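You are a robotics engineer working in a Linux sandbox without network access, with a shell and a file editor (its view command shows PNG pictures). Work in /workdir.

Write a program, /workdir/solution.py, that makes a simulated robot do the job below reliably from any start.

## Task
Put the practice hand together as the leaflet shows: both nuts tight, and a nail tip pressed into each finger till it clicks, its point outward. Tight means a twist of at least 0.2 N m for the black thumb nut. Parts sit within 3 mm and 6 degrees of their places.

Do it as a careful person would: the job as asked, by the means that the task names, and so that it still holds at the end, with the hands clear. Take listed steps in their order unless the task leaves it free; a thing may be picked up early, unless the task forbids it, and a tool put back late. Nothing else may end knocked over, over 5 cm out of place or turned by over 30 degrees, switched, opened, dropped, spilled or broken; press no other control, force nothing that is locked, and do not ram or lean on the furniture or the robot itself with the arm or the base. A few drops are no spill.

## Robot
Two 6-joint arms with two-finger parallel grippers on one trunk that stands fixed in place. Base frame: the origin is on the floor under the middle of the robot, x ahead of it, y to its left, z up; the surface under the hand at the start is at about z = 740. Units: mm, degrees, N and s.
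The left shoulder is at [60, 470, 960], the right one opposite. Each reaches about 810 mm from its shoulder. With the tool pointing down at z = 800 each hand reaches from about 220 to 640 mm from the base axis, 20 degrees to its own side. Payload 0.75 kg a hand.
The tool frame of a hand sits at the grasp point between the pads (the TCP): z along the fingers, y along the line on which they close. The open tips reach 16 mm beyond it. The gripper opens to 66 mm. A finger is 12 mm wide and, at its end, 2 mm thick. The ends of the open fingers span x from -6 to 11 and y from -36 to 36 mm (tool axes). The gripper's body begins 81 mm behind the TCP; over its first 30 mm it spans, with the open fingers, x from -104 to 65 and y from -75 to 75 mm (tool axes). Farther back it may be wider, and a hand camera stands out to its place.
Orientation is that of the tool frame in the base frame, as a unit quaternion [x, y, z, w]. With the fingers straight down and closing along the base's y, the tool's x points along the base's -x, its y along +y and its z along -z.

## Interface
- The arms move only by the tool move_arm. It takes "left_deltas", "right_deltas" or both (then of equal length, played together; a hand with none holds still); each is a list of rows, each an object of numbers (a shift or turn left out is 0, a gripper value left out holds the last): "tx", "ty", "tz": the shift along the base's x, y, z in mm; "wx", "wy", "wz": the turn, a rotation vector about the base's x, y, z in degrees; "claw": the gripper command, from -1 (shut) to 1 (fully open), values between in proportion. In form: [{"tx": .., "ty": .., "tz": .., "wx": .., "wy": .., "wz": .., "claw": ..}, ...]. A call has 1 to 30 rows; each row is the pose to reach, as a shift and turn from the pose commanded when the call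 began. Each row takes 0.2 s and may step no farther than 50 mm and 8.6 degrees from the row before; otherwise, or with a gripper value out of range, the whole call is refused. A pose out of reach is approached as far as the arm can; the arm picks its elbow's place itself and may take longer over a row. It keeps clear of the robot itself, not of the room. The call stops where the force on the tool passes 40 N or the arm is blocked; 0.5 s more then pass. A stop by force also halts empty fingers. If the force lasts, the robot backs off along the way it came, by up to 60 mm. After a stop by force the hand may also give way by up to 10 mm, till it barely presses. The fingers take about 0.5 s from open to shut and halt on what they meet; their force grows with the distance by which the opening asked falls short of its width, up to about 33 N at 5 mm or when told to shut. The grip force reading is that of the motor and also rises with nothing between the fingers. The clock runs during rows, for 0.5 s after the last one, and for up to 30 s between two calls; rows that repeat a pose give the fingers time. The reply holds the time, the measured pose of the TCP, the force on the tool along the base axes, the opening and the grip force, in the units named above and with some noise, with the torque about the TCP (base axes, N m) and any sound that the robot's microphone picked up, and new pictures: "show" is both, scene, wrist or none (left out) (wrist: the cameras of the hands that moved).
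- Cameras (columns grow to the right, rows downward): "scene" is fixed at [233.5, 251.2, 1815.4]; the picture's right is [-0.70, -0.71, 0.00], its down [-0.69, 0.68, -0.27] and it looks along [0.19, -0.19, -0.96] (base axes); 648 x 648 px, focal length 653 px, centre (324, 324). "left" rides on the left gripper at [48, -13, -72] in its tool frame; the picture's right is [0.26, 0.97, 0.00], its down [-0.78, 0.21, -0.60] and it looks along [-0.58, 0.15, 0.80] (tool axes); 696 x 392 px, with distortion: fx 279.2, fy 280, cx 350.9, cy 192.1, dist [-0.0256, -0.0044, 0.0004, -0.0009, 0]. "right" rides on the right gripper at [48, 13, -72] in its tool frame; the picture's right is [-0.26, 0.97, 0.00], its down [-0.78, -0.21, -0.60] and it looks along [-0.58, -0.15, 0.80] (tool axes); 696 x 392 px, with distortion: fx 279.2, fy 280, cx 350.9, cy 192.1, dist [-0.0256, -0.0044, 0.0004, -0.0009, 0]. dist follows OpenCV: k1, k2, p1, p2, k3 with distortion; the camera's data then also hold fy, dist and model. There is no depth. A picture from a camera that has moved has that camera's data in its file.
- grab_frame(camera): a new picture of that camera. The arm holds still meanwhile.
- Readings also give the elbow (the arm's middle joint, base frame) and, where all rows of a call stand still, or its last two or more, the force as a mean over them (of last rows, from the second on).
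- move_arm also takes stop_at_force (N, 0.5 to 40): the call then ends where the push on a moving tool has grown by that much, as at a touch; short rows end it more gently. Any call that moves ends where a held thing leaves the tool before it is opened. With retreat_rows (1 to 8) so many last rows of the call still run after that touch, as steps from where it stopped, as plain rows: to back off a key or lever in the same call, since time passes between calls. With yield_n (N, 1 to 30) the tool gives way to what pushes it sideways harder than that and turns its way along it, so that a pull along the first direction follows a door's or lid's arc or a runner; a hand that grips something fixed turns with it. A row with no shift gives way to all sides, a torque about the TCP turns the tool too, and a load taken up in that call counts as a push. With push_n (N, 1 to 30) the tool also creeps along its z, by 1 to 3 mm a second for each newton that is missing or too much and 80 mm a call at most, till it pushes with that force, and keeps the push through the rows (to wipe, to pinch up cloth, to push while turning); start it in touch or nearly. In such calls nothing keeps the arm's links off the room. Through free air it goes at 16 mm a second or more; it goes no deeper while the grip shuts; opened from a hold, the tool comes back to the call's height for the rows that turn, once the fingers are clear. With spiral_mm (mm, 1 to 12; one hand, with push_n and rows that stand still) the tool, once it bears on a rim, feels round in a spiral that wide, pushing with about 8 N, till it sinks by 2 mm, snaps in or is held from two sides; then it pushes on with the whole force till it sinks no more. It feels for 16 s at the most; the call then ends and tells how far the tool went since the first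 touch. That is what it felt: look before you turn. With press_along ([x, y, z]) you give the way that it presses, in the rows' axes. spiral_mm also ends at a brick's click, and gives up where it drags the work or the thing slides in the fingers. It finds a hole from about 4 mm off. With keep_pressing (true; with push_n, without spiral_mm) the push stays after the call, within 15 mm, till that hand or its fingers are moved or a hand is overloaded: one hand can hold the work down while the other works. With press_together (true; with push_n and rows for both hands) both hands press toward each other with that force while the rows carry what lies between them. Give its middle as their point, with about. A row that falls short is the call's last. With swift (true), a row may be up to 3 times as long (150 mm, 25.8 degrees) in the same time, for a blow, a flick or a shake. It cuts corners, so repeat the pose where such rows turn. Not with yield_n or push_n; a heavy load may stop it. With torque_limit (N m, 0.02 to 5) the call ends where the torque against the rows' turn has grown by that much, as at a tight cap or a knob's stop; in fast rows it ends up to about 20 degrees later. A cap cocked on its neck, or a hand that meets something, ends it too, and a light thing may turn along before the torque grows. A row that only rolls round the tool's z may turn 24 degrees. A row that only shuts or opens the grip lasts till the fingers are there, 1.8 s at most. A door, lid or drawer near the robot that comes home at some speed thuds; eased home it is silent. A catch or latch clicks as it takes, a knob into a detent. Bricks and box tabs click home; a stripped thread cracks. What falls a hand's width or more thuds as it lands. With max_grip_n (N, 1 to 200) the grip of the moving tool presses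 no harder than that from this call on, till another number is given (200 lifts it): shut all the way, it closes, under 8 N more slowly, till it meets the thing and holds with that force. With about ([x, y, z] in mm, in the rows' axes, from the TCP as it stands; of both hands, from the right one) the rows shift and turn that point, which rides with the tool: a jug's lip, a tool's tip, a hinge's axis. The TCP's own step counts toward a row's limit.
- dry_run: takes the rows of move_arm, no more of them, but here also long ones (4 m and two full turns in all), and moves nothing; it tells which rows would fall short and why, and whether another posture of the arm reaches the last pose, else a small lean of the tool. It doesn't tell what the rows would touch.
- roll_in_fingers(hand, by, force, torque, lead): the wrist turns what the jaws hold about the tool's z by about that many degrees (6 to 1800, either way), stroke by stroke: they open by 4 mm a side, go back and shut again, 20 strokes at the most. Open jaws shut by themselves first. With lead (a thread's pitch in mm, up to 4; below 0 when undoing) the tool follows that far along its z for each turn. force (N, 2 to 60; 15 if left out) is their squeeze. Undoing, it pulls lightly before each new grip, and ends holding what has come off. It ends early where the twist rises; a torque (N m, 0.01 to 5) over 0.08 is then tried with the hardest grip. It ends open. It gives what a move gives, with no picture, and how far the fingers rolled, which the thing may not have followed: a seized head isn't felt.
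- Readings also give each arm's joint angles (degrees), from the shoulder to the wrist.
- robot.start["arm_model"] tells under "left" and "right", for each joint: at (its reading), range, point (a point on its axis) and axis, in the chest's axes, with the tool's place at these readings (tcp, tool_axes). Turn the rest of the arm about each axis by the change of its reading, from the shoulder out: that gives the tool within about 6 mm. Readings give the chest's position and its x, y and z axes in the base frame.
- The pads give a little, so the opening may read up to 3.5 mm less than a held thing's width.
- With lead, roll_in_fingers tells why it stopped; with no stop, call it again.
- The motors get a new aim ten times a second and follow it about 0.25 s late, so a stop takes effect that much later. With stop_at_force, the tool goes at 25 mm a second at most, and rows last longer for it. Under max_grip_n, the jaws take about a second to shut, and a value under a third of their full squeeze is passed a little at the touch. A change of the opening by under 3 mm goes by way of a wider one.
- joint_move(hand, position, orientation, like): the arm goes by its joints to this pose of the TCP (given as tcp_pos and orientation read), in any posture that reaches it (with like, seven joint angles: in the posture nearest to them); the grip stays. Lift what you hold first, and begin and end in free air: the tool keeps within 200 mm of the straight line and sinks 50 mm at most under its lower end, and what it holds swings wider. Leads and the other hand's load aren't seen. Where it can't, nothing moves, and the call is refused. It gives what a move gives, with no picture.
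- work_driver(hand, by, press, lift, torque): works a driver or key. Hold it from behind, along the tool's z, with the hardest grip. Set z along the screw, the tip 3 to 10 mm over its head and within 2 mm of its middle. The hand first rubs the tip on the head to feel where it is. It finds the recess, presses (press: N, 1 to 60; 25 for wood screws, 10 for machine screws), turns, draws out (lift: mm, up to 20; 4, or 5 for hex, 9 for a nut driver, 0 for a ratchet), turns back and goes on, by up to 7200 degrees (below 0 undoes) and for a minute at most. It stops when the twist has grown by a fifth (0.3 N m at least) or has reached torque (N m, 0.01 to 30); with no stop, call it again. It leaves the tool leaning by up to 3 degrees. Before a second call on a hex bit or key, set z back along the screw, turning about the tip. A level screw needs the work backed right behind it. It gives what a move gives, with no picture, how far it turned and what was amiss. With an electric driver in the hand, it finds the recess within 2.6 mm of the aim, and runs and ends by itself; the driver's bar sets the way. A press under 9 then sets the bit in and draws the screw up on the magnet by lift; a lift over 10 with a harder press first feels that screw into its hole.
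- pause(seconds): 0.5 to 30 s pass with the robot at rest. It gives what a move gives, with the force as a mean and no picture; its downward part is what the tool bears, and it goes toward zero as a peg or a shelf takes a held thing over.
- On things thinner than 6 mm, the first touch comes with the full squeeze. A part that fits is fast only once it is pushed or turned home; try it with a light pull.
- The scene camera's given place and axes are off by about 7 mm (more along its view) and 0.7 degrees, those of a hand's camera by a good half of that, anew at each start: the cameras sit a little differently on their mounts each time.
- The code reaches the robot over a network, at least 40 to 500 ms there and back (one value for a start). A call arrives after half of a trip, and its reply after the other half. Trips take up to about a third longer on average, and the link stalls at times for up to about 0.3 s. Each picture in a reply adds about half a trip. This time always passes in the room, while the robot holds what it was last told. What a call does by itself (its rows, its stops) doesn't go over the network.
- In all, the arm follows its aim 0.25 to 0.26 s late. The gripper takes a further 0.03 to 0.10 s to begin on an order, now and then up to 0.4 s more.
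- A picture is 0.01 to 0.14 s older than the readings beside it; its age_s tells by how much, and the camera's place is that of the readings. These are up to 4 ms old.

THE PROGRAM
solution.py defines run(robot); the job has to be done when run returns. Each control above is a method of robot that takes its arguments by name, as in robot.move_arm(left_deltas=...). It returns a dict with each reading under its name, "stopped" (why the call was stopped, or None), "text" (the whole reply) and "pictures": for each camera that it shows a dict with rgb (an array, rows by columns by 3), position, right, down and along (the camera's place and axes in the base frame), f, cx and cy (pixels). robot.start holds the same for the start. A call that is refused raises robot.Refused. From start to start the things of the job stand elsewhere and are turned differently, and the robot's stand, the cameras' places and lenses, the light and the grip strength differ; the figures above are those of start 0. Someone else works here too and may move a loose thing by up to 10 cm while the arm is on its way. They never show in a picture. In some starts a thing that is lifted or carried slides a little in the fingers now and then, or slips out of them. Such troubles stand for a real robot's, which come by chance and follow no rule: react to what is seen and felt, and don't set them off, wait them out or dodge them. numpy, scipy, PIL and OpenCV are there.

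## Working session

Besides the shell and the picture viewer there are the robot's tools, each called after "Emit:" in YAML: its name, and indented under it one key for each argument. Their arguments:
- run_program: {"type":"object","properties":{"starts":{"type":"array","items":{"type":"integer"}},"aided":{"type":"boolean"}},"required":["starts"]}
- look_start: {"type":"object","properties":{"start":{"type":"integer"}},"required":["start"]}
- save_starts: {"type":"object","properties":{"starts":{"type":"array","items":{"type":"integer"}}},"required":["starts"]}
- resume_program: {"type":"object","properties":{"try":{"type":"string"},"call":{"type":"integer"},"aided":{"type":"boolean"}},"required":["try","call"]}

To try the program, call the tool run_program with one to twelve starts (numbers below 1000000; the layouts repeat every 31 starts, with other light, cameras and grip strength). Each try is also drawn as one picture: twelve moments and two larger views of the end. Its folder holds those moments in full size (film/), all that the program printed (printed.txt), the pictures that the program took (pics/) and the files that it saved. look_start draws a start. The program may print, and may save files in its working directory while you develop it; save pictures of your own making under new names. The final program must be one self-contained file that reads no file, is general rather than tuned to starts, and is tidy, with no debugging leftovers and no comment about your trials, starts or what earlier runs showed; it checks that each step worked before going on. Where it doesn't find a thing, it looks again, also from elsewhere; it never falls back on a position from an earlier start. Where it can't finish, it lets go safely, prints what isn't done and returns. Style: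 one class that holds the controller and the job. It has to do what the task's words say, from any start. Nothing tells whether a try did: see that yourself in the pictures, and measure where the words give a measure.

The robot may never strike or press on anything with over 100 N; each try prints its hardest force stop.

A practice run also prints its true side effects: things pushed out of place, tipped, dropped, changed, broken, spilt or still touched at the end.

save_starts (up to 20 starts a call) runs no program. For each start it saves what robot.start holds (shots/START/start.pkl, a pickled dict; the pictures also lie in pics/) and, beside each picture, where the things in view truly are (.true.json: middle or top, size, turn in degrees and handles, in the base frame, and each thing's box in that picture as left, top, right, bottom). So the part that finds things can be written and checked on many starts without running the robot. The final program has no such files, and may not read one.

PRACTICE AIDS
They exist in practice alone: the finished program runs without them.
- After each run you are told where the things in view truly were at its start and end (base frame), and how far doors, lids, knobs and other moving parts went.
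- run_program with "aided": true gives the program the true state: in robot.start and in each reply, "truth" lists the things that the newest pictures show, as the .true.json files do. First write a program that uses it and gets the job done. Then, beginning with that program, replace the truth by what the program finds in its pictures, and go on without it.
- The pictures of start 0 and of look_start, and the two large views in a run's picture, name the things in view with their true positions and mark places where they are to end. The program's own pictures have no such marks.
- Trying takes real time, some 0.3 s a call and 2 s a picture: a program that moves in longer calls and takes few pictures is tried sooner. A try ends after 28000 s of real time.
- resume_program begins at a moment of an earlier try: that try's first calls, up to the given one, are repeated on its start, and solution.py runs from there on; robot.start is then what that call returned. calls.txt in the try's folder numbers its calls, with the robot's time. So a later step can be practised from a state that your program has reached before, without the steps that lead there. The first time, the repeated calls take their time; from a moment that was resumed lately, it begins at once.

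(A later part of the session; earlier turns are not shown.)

```bash
cd /workdir; ls; ls dev; wc -l dev/p*.py
```

```text
__pycache__
dev
dev_bak_2240
pics
runs
shots
solution.py
start0
v
L.py
R.py
V.py
ba.py
ba8.pkl
base0.py
c1.py
c2.py
c3.py
c4.py
c5.py
c6.py
d1.py
d10.py
d11.py
d2.py
d3.py
d4.py
d5.py
d6.py
d7.py
d8.py
d9.py
dbg.py
e1.py
e10.py
e11.py
e12.py
e13.py
e14.py
e15.py
e16.py
e17.py
e18.py
e19.py
e2.py
e20.py
e3.py
e4.py
e5.py
e6.py
e7.py
e8.py
e9.py
ed.py
jt.py
mk.sh
mont.py
nt.sh
p0_geom.py
p1_arm.py
p2_vision.py
p3_models.py
p4_find.py
p5_plan.py
p6_control.py
p7_choose.py
p8_skills.py
ps.py
res.py
sh.py
sl.py
sm.py
st.py
t1.py
t10.py
t11.py
t12.py
t13.py
t14.py
t15.py
t16.py
t17.py
t18.py
t19.py
t2.py
t20.py
t21.py
t22.py
t23.py
t24.py
t25.py
t26.py
t27.py
t28.py
t29.py
t3.py
t30.py
t31.py
t32.py
t33.py
t34.py
t35.py
t36.py
t37.py
t38.py
t4.py
t40.py
t41.py
t42.py
t43.py
t44.py
t45.py
t46.py
t47.py
t48.py
t49.py
t5.py
t50.py
t6.py
t7.py
t8.py
t9.py
tb.sh
tr.sh
vs.pkl
vs8.pkl
vs_pose.pkl
   109 dev/p0_geom.py
   192 dev/p1_arm.py
   256 dev/p2_vision.py
   128 dev/p3_models.py
   276 dev/p4_find.py
   177 dev/p5_plan.py
   458 dev/p6_control.py
   158 dev/p7_choose.py
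   490 dev/p8_skills.py
     8 dev/ps.py
  2252 total
```

```bash
cd /workdir/dev; cat p8_skills.py
```

```text
    # ------------------------------------------------------------ handling parts

    def room_for_jaws(self, tool, move):
        """How wide to open the jaws round a part."""
        for spare in (20, 15, 11, 8, 6):
            opening = min(move.width + spare, WIDE_OPEN)
            if self.clearance(shifted(tool, 1.5 * UP), opening, None, move.ignored[1:]) > min(spare / 5, 3):
                break
        return opening

    def poised(self, move):
        """The pose from which the hand takes a last look at what it is about to grip."""
        return self.short_of(move.arm, move.thing.pose @ move.grip, 12) @ pose([0, 0, -26])

    def grasp(self, move):
        """Shuts the jaws on a thing. Returns False if it lies so differently that the plan has to be renewed."""
        arm, thing = move.arm, move.thing
        planned = thing.pose @ move.grip
        self.travel(arm, self.poised(move), WIDE_OPEN)
        if (self.track(self.look(arm), thing, (2, 2, 0.5, 1, 1, 2)) or 0) < 0.6:
            self.lose(thing, 'is not where it was')
        goal = thing.pose @ move.grip
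        if norm(twist_between(planned, goal)) > 8:
            return False
        self.glide(arm, self.short_of(arm, goal, 20), opening=self.room_for_jaws(goal, move))
        miss = self.approach(arm, goal, tolerance=0.7 if thing.kind == 'nail' else 1.2)
        if norm(miss) > 4:
            raise RuntimeError(f'the jaws did not get round the {thing.kind}')
        if thing.kind == 'nail' and (move.turn is None or tilt_of(thing.pose) > 8):
            self.hold(arm, opening=0, max_grip_n=GENTLE_GRIP)
        if thing.kind != 'nail' or move.turn is not None:
            self.hold(arm, opening=0, max_grip_n=FIRM_GRIP)
        self.say('   closed', arm.width, self.reply[arm.name + '_grip_force'], twist_between(arm.tool, goal))  #D
        least = move.width - (1.65 if thing.kind == 'nail' and move.turn is not None else 6)
        if not max(least, 0.6) < arm.width < move.width + 4:
            if thing.kind == 'nail' and not thing.step:
                self.forget(thing)
            raise RuntimeError(f'the {thing.kind} is not properly in the jaws')
        return True

    def lift(self, move):
        arm, thing = move.arm, move.thing
        arm.held, thing.local, thing.width = thing, inverse(arm.tool) @ thing.pose, arm.width
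        thing.local[1, 3] -= carry(thing.local @ move.grip, TIP)[1]
        self.glide(arm, shifted(arm.tool, UP * 20), 4)

    def release(self, move):
        arm = move.arm
        self.press(arm, 0 * UP, 1)
        arm.held = None
        self.hold(arm, opening=self.room_for_jaws(arm.tool, move))
        self.glide(arm, arm.tool @ pose([0, 0, -32]), 5)
        self.hold(arm, opening=WIDE_OPEN)

    def way_down(self, move):
        """Tool poses that put the held part's lowest point on the ground, and from there undo its swing in the jaws."""
        goal, points = move.goal @ move.landing, move.thing.form.points
        swing = turn_vector((move.thing.local @ move.landing)[:3, :3])[1]
        stages = [carry(goal @ pose(TIP, ry(-angle)) @ pose(-TIP) @ move.thing.local, points)
                  for angle in np.linspace(0, swing, int(abs(swing) / 3) + 1)]
        foot, ground = stages[0][:, 2].argmin(), ground_under(self.slabs(), move.goal[None, :3, 3])[0]
        return [shifted(goal, [*(stages[-1] - stage)[foot, :2], ground - stage[:, 2].min()]) for stage in stages]

    def touch_down(self, move):
        arm, nail = move.arm, move.thing.kind == 'nail'
        self.travel(arm, self.short_of(arm, self.way_down(move)[0], 15 + 40 * (move.thing.kind == 'dome')))
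        self.track_held(self.look(arm), arm)
        way = self.way_down(move)
        with suppress(RuntimeError):
            self.glide(arm, way[0], 3)
            if len(way) > 1:
                self.follow(arm, way, push=1.5 * nail, weight=3 * nail)
        if len(way) > 9: self.look(arm); self.say('NOTE  vault', len(way) * 3, (twist_between(way[-1], arm.tool)[:3] @ move.goal[:3, :3] @ ry(-20)).round(1), arm.width, arm.force, [t['tilt'] for t in self.reply.get('truth') or [] if 'nail' in t['name']])  #D

    def set_down(self, move):
        thing, ground = move.thing, ground_under(self.slabs(), move.goal[None, :3, 3])[0]
        self.touch_down(move)
        self.release(move)
        thing.pose = flat(*move.goal[:2, 3], ground, yaw_of(move.goal)) @ resting(thing.kind)
        if thing.kind == 'nail':
            self.forget(thing)
        elif (self.track(self.look(move.arm), thing, (2, 2, 0.5, 0.5, 0.5, 3)) or 0) < 0.68:
            self.lose(thing, 'does not lie as it was put down')

    def nearest_spot(self, move):
        """The free spot on which the held part is most easily put down."""
        spots, costs = self.free_spots(move.thing)
        spots = spots @ resting(move.thing.kind)
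        costs += strain(move.arm, spots @ move.landing) + norm((spots - move.thing.pose)[:, :3, 3], axis=1) / 200
        costs += norm((spots - move.thing.pose)[:, :3, 0], axis=1) / 10
        return spots[min(np.argsort(costs)[:15], key=lambda index: costs[index] + self.crowding(
            spots[index] @ move.landing, move.width, move.ignored))]

    def level(self, move):
        """Undoes a nail's swing in the jaws by pressing its point and its peg on the mat."""
        move.goal = self.nearest_spot(move)
        self.touch_down(move)
        for force in (4, 7, 9):
            self.press(move.arm, -force * UP)
            self.say('  level', force, twist_between(move.goal @ move.grip, move.arm.tool), move.arm.width)  #D
        move.thing.local = inverse(move.grip)
        self.glide(move.arm, shifted(move.arm.tool, UP * 20), 4)

    def offset(self, thing, step):
        """How far the mouth of a part is from where it belongs."""
        return carry(thing.pose, step.mouth) - carry(self.seat_of(step), step.mouth)

    def sits(self, thing, step):
        offset, turned = self.offset(thing, step), inverse(self.seat_of(step)) @ thing.pose
        period = SYMMETRY.get(thing.kind, 360)
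        askew = thing.kind not in ROUND and abs((yaw_of(turned) + period / 2) % period - period / 2) > 5
        return norm(offset[:2]) < 2.5 and -2.5 < offset[2] < step.stop + 2.5 and tilt_of(turned) < 5 and not askew

    def tool_over(self, move, step, height):
        """The tool's pose with the held part this far above its seat."""
        return shifted(self.seat_of(step) @ move.turn, UP * height) @ inverse(move.thing.local)

    def take_aim(self, move, step):
        """Measures the held part and its seat, from aside if the one hides the other, and ends short of the seat."""
        arm, base, nail = move.arm, step.base.part if step.base else self.rest, step.kind == 'nail'
        entry, scores = self.tool_over(move, step, step.entry), []
        hover = self.short_of(arm, entry, 16)
        asides = [entry @ aside for aside in NAIL_ASIDES] if nail else [hover @ aside for aside in ASIDES]
        for tool in [hover] * (not nail) + asides + [hover]:
            if tool is not hover and (strain(arm, tool) > 5 or self.clearance(tool, arm.width, arm.held) < 5):
                continue
            self.travel(arm, tool)
            view = self.look(arm)
            score = self.track_held(view, arm) or 0
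            slip = move.thing.local @ move.grip
            bearable = 25 if strain(arm, self.tool_over(move, step, step.entry)) < OUT_OF_REACH else 8
            crept = carry(slip, TIP) - TIP
            if score < 0.45 or tilt_of(slip) > bearable or norm(crept) > 6 or nail and crept[2] < -2.3:
                raise RuntimeError(f'the {step.name} has shifted in the jaws')
            if nail:
                swing = lever(base.pose[:3, :3] @ -step.base.mouth)[:, 5] * FINGER_PLAY
                base.spread = base.spread + np.outer(swing, swing)
            self.say('   crept', crept)  #D
            scores.append(self.track(view, base, (1, 1, 0.4, 0.1, 0.1, 0.4)))
            if (scores[-1] or 0) > 0.55 and np.diag(base.spread)[:2].max() < 0.5 ** 2:
                break
        if any(scores) and max(filter(None, scores)) < 0.45:
            self.lose(self.rest, 'is not where it was')
        hover = self.short_of(arm, self.tool_over(move, step, step.entry), 16)
        if norm(twist_between(arm.tool, hover)) > 5:
            self.glide(arm, hover, 12)

    def bear_down(self, move, step, forces, height, aim=0 * UP):
        """Presses the held part down and toward its place, ever harder. Returns True once it is below a height."""
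        for force in forces:
            offset = self.offset(move.thing, step) - aim
            if offset[2] < height or self.clicked:
                break
            sideways = np.interp(norm(offset[:2]), (0.7, 1.2, 2.5), (0, 3, 5)) * unit(offset * [1, 1, 0])
            self.press(move.arm, -force * UP - sideways)
            self.say('  press', force, offset, '->', self.offset(move.thing, step), move.arm.force, move.arm.width)  #D
        return self.offset(move.thing, step)[2] < height or self.clicked

    def slide_on(self, move, step, attempt):
        """One try at getting the held part onto its studs, pins, peg or socket, and down to its seat."""
        arm, thing, nail = move.arm, move.thing, step.kind == 'nail'
        scatter = 0.45 * np.sqrt(attempt if nail else max(attempt - 2, 0))
        scatter *= rz(yaw_of(self.seat_of(step)) + 43 + 137 * attempt)[:, 0]
        goal = shifted(self.tool_over(move, step, step.entry + 1), scatter)
        miss = self.approach(arm, goal, carry(thing.local, step.mouth), 0.65)
        if norm(miss[:2]) > (1.5 if nail else 2.5):
            return False
        self.inch(arm, (miss[2] - 1.5) * UP)
        self.say('  enter', self.offset(thing, step), arm.force)  #D
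        if nail:
            return self.snap_in(move, step, scatter, attempt > 3)
        if not self.bear_down(move, step, (3, 3.5), step.entry - 2, scatter):
            return False
        self.glide(arm, self.tool_over(move, step, max(step.entry - 7, step.stop)), 1.5)
        self.bear_down(move, step, (3,), step.entry - 5)
        self.track_held(self.look(arm), arm)
        offset = self.offset(thing, step)
        self.say('  in', offset, twist_between(self.seat_of(step) @ move.turn, thing.pose)[3:], arm.force, arm.width)  #D
        if offset[2] > step.entry - 3 or norm(offset[:2]) > 2.5:
            return False
        if offset[2] > step.stop + 3:
            self.glide(arm, self.tool_over(move, step, step.stop), 4)
        self.bear_down(move, step, (3, 6, 6, 10), step.stop + 1)
        return self.offset(thing, step)[2] < max(step.stop + 2, step.entry - 15)

    def snap_in(self, move, step, aim, insistent):
        """Presses the held nail into its socket. Returns True if it has clicked, or gone all but home."""
        arm, nail = move.arm, move.thing
        self.press(arm, -3 * UP - 1.4 * (self.offset(nail, step) - aim) * [1, 1, 0])
        self.say('  press', 3, aim, '->', self.offset(nail, step), arm.force, arm.width)  #D
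        for force in (7, 12, 16, 20, 24, 28):
            if force <= 20 or insistent or self.offset(nail, step)[2] < 2.5:
                self.bear_down(move, step, (force,), -4, aim)
            if arm.width < nail.width - 1 and not self.clicked:
                raise RuntimeError(f'the {step.name} has rolled over in the jaws')
        if self.clicked or self.offset(nail, step)[2] > 2:
            return self.clicked
        self.track_held(self.look(arm), arm)
        return self.clicked or tilt_of(nail.pose) < 10 and self.offset(nail, step)[2] < 1.2

    def insert(self, move, step):
        """Brings the held part over its seat, slides it home and lets go."""
        arm, thing, self.clicked = move.arm, move.thing, False
        for attempt in range(12):
            self.take_aim(move, step)
            if self.slide_on(move, step, attempt):
                break
            self.glide(arm, shifted(arm.tool, UP * (step.entry + 10 - self.offset(thing, step)[2])), 3)
            if step.kind == 'nail' and (tilt_of(thing.local @ move.grip) > 10 or attempt == 6):
                self.level(move)
        else:
            raise RuntimeError(f'the {step.name} does not go on')
        self.say('  seated', self.offset(thing, step))  #D
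        if step.kind == 'nail' and self.clicked:
            step.part, thing.step = thing, step
        self.release(move)
        if not step.part:
            self.inspect(arm, thing, self.seat_of(step) @ move.turn @ pose(UP * step.stop))

    def at_fingertip(self, nail, step, shift, width):
        """How to bring the jaws to a point near a nail that is on its finger."""
        grips = grips_for('nail')
        return self.easiest_grip(nail, nail.pose[None], pose(shift) @ grips.tools, grips.costs, width,
                                 [nail, step.base.part])

    def push_home(self, nail, step):
        """Presses on a nail that stands in its socket. Returns True if it clicks."""
        move = self.at_fingertip(nail, step, 6 * UP, 0)
        if move.cost >= OUT_OF_REACH:
            return False
        arm, goal = move.arm, nail.pose @ move.grip
        self.travel(arm, self.short_of(arm, goal, 16), 5)
        self.approach(arm, goal)
        for force in (3, 8, 14, 20, 25, 30):
            if not self.clicked:
                self.press(arm, -force * UP)
                self.say('  push', force, twist_between(goal, arm.tool)[:3], arm.force)  #D
        self.press(arm, 0 * UP, 1)
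        self.glide(arm, shifted(arm.tool, UP * 30), 5)
        self.hold(arm, opening=WIDE_OPEN)
        self.inspect(arm, nail, self.seat_of(step))
        return self.clicked

    def inspect(self, arm, thing, expected):
        """Measures a part that has just been let go, starting from where it was and from where it should be."""
        view, before = self.look(arm), self.rest.pose
        self.track(view, self.rest)
        best = max((fit([view], thing.form, self.rest.pose @ inverse(before) @ prior, loose(0.6, 0.6, 1, 1, 1, 1.5),
                        self.bodies(thing) + [(MAT, self.mat)], (6, 3, 2)) for prior in (expected, thing.pose)),
                   key=lambda one: one.score - 0.02 * norm(twist_between(one.pose, expected)))
        thing.pose, thing.spread = best.pose, best.spread
        self.say('  final', round(best.score, 2), twist_between(self.rest.pose @ inverse(before) @ expected, thing.pose))  #D
        if best.score < 0.55:
            self.lose(thing, 'is not on its seat')

    def carry_out(self, move, step=None):
        if move.cost >= OUT_OF_REACH:
            self.lose(move.thing, 'is out of reach')
        self.move = move
        self.say('MOVE', step.name if step else '~' + move.thing.kind, round(move.cost, 1), move.arm.name, carry(move.grip, TIP), turn_vector(move.grip[:3, :3] @ DOWN).round(), self.where(move.goal), 'relay' * (move.turn is None))  #D
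        if self.grasp(move):
            self.lift(move)
            if move.turn is None:
                self.set_down(move)
            else:
                self.insert(move, step)
        self.move = None

    def true_up(self, step):
        """Looks whether a nail is still on, and swings its finger back if that has been pushed askew on its peg.

        Returns True once it lies true.
        """
        if not self.fit_part(step):
            return False
        nail, finger = step.part, step.base.part
        move = self.at_fingertip(nail, step, (-2, 0, -5), 0.93 * FINGERS[finger.kind][1])
        if move.cost >= OUT_OF_REACH:
            move = self.at_fingertip(nail, step, 0 * UP, 14)
        arm = move.arm
        self.travel(arm, self.poised(move), WIDE_OPEN)
        view = self.look(arm)
        self.track(view, self.rest, (1, 1, 0.4, 0.1, 0.1, 0.4))
        if (self.track(view, nail, (2, 2, 0.5, 1, 1, 2)) or 0) < 0.6:
            self.lose(nail, 'has come off')
        peg = self.seat_of(step.base) @ pose(step.base.mouth)
        angle = bearing((inverse(peg) @ nail.pose)[:3, 3])
        back = peg @ flat(0, 0, 0, -angle) @ inverse(peg)
        finger.pose = inverse(back) @ self.seat_of(step.base)
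        self.say('NOTE askew', step.base.name, round(angle, 1))  #D
        if abs(angle) < 1.6 + self.rounds / 3:
            return True
        if self.grasp(move):
            self.glide(arm, back @ nail.pose @ move.grip, 1.5)
            nail.pose = arm.tool @ inverse(move.grip)
            self.say('NOTE  swung', round(bearing((inverse(peg) @ nail.pose)[:3, 3]), 1), arm.width)  #D
            self.release(move)
        return False

    def drag(self, pull):
        """Pulls the rest along a series of poses by one of its handles."""
        rest, grips = self.rest, grips_for('rest')
        rows = np.nonzero(norm(grips.tools[:, :3, :3] @ TIP + grips.tools[:, :3, 3] - pull.handle, axis=1) < 1)[0]
        move = self.easiest_grip(rest, pull.way, grips.tools[rows], grips.costs[rows], grips.widths[rows[0]], ())
        arm = move.arm
        self.say('MOVE rest', round(move.cost, 1), arm.name, pull.handle, len(pull.way) - 1, self.where(pull.way[-1]))  #D
        if move.cost >= OUT_OF_REACH:
            raise RuntimeError('the rest cannot be pulled nearer')
        if not self.grasp(move):
            return
        grip = inverse(rest.pose) @ arm.tool
        tools = rest.pose @ inverse(pull.way[0]) @ pull.way @ grip
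        way = [tool for pair in zip(tools, tools[1:]) for tool in steps_along(straight(*pair), 6)]
        self.follow(arm, way, DRAG_FORCE)
        heading = unit((tools[-1] - tools[-2])[:3, 3])
        behind = heading * np.clip((tools[-1] - arm.tool)[:3, 3] @ heading, 0, 15)
        self.play(arm, [shifted(self.aim_of(arm), behind * share) for share in (0.4, 0.8, 1, 1)])
        rest.pose = flat(*(arm.tool @ inverse(grip))[:2, 3], MAT_TOP, yaw_of(arm.tool @ inverse(grip)))
        self.pulls += 1
        self.release(move)
        self.glide(arm, arm.tool @ pose([0, 0, -45]))
        view, pivot = self.look(arm), carry(rest.pose, pull.handle)
        best = max((fit([view], rest.form, pose(pivot, rz(angle)) @ shifted(rest.pose, -pivot),
                        loose(6, 6, 0.3, 0.1, 0.1, 5), self.bodies(rest) + [(MAT, self.mat)], (20, 10, 5, 2.5))
                    for angle in (0, -8, 8, -16, 16)), key=lambda one: one.score)
        self.say('  dragged', round(best.score, 2), twist_between(pull.way[-1], best.pose)[[0, 1, 5]])  #D
        rest.pose, rest.spread = best.pose, best.spread
        if best.score < 0.7:
            self.lose(rest, 'did not follow the pull')

    def wound_back(self, arm, step, inset=0.0):
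        """The tool round a nut, rolled back as far as it goes, with the nut `inset` mm along the jaws."""
        tool = pose(self.seat_of(step)[:3, 3]) @ SCREWING
        return tool @ flat(0, 0, 0, -STROKE - read_joints(arm.shoulder, arm.errors, tool)[5]) @ pose([-inset, 0, 0])

    def twist(self, arm):
        """The torque against the tool's clockwise roll."""
        return -arm.read[:3, 2] @ self.reply[arm.name + '_moment']

    def tighten(self, step):
        """Screws a nut down in strokes, then twists it as hard as the jaws can. Returns True if it is tight."""
        arm = min(self.arms, key=lambda one: strain(one, self.wound_back(one, step)))
        nut, seated, torque, friction = step.part, False, 0, []
        self.travel(arm, self.short_of(arm, self.wound_back(arm, step), 25), WIDE_OPEN)
        if (self.track(self.look(arm), self.rest, (1, 1, 0.4, 0.1, 0.1, 0.4)) or 1) < 0.45:
            self.lose(self.rest, 'is not where it was')
        self.hold(arm, opening=42)
        for _ in range(13):
            goal = self.wound_back(arm, step, TIP[0] if seated else 0.5)
            miss = carry(goal, TIP) - carry(arm.tool, TIP)
            if seated or norm(miss[:2]) > 2.5 or abs(miss[2]) > 4:
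                self.glide(arm, self.short_of(arm, goal, 14))
                self.approach(arm, goal)
            self.press(arm, 0 * UP, 1)
            self.hold(arm, opening=0, max_grip_n=FIRM_GRIP)
            if arm.width < 20:
                raise RuntimeError(f'the jaws missed the {step.name}')
            if seated:
                twists = [0]
                while len(twists) < 8 and arm.width > 21 and max(twists) < 2 * TIGHT_TORQUE:
                    self.roll(arm, 10, 4)
                    twists.append(self.twist(arm) - np.median(friction))
                torque = max(torque, *twists)
                self.say('TIGHT', np.round(twists, 2), np.median(friction).round(2), arm.width, self.reply[arm.name + '_grip_force'])  #D
                seated = max(twists) > 0.7 * TIGHT_TORQUE
            else:
                self.roll(arm, 2 * STROKE, 10.5, torque_limit=TIGHT_TORQUE)
                seated = bool(self.reply['stopped']) or self.twist(arm) > TIGHT_TORQUE
                self.say('  stroke', miss, arm.joints[5].round(), self.reply[arm.name + '_moment'], arm.width, seated)  #D
            self.hold(arm, opening=38)
            if torque > 1.5 * TIGHT_TORQUE:
                break
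            self.roll(arm, -STROKE - arm.joints[5], 23)
            friction.append(-self.twist(arm))
        self.glide(arm, shifted(arm.tool, UP * 30))
        self.hold(arm, opening=WIDE_OPEN)
        self.track(self.look(arm), nut, (0.3, 0.3, 4, 0.1, 0.1, 0.1))
        self.say('NOTE nut', self.offset(nut, step))  #D
        return torque > TIGHT_TORQUE and self.offset(nut, step)[2] < 3

    # ------------------------------------------------------------ the job

    def search(self, kind):
        """Looks for a kind of thing where it was last seen or there is a hint of it, and all over the table."""
        visited = []
        nearer, farther = sorted(self.arms, key=lambda one: one.parked)
        for surveyor in [None, None, nearer, None, farther, None, None, None]:
            hunches = [point for point in self.hunches if all(norm(point - other) > 40 for other in visited)]
            if not self.lacking(kind):
                break
            if surveyor:
                self.identify(self.survey(surveyor))
            elif hunches:
                arm = min(self.arms, key=lambda one: norm(one.shoulder - hunches[0]) + 60 * one.parked)
                heading = bearing(hunches[0] - arm.shoulder)
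                visited.append(hunches[0])
                self.identify([self.look_at(arm, hunches[0], distance, heading + change, lean=lean)
                               for distance, change, lean in (NAIL_CLOSE_UPS if kind == 'nail' else CLOSE_UPS)])
            self.hunches = self.hunches[:2] + hunches[:2]

    def spares(self, kind):
        """The things of a kind that aren't built in yet."""
        self.search(kind)
        spares = [thing for thing in self.things if thing.kind == kind and not thing.step]
        if not spares:
            raise RuntimeError(f'no {kind} is to be found')
        return spares

    def fetch_rest(self):
        """One move toward having the rest where the arms reach all of it. Returns True once it is there."""
        self.spares('rest')
        for kind in FORMS:
            self.search(kind)
        pull = self.plan_drag(1.5 + self.pulls / 3)
        if pull and pull.in_the_way:
            self.carry_out(self.plan(pull.in_the_way[0], None, [(self.rest.form, frame) for frame in pull.swept]))
        elif pull:
            self.drag(pull)
        return not pull

    def fit_part(self, step):
        """One move toward having a step's part on its seat. Returns True once it is there."""
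        if step.part:
            return True
        self.spares('rest')
        spares = self.spares(step.kind)
        for thing in spares:
            if self.sits(thing, step) and (step.kind != 'nail' or self.clicked or self.push_home(thing, step)):
                step.part, thing.step = thing, step
                return True
        # What lies on top of the work is taken first.
        moves = [self.plan(thing, step) for thing in spares]
        self.carry_out(min(moves, key=lambda move: move.cost - move.thing.pose[2, 3] / 10), step)
        return False

    def recover(self):
        """Puts down what is held, and gets the jaws clear."""
        for arm in self.arms:
            if arm.held:
                self.move.goal = self.nearest_spot(self.move)
                self.set_down(self.move)
            elif not arm.parked:
                self.hold(arm, opening=min(arm.width + 8, WIDE_OPEN))
                self.glide(arm, arm.tool @ pose([0, 0, -30 * (arm.tool[2, 3] < MAT_TOP + 120)]))
        if self.move:
            if any(failed.thing is self.move.thing for failed in self.failures) and not self.move.thing.step:
                self.forget(self.move.thing)
            self.failures.append(self.move)
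        self.move = None

    def persist(self, action, *arguments):
        """Repeats an action till it returns True, and recovers from what goes wrong on the way."""
        self.mishaps, self.failures, troubled = 0, [], False
        for self.rounds in range(40):
            try:
                if troubled:
                    self.recover()
                troubled = False
                if self.mishaps > 12:
                    break
                if action(*arguments):
                    return True
            except Exception as trouble:
                self.say('TROUBLE', trouble, *[__import__('traceback').format_exc()[-400:]] * (type(trouble) is not RuntimeError))  #D
                if isinstance(trouble, self.robot.Refused):
                    self.forget_aims()
                self.mishaps, troubled = self.mishaps + 1, True
        return False

    def assemble(self):
        jobs = [('find the mat', self.get_bearings), ('bring the rest within reach', self.fetch_rest)]
        for step in self.steps:
            jobs.append((f'fit the {step.name}', self.fit_part, step))
            if step.kind == 'nut':
                jobs.append((f'tighten the {step.name}', self.tighten, step))
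        jobs += [(f'true up the {step.base.name}', self.true_up, step) for step in self.steps if step.kind == 'nail']
        del jobs[:getattr(self, 'done', 0)]  #D
        while jobs and self.persist(*jobs[0][1:]):
            self.done = getattr(self, 'done', 0) + 1  #D
            del jobs[0]
        self.persist(self.stand_clear)
        print(f'Not done: {jobs[0][0]}, and the {len(jobs) - 1} steps after it.' if jobs else
              'The practice hand is put together.')

    def stand_clear(self):
        for arm in sorted(self.arms, key=lambda one: -SIDE[one.name] * one.tool[1, 3]):
            if not arm.parked:
                self.park(arm)
        return True
```

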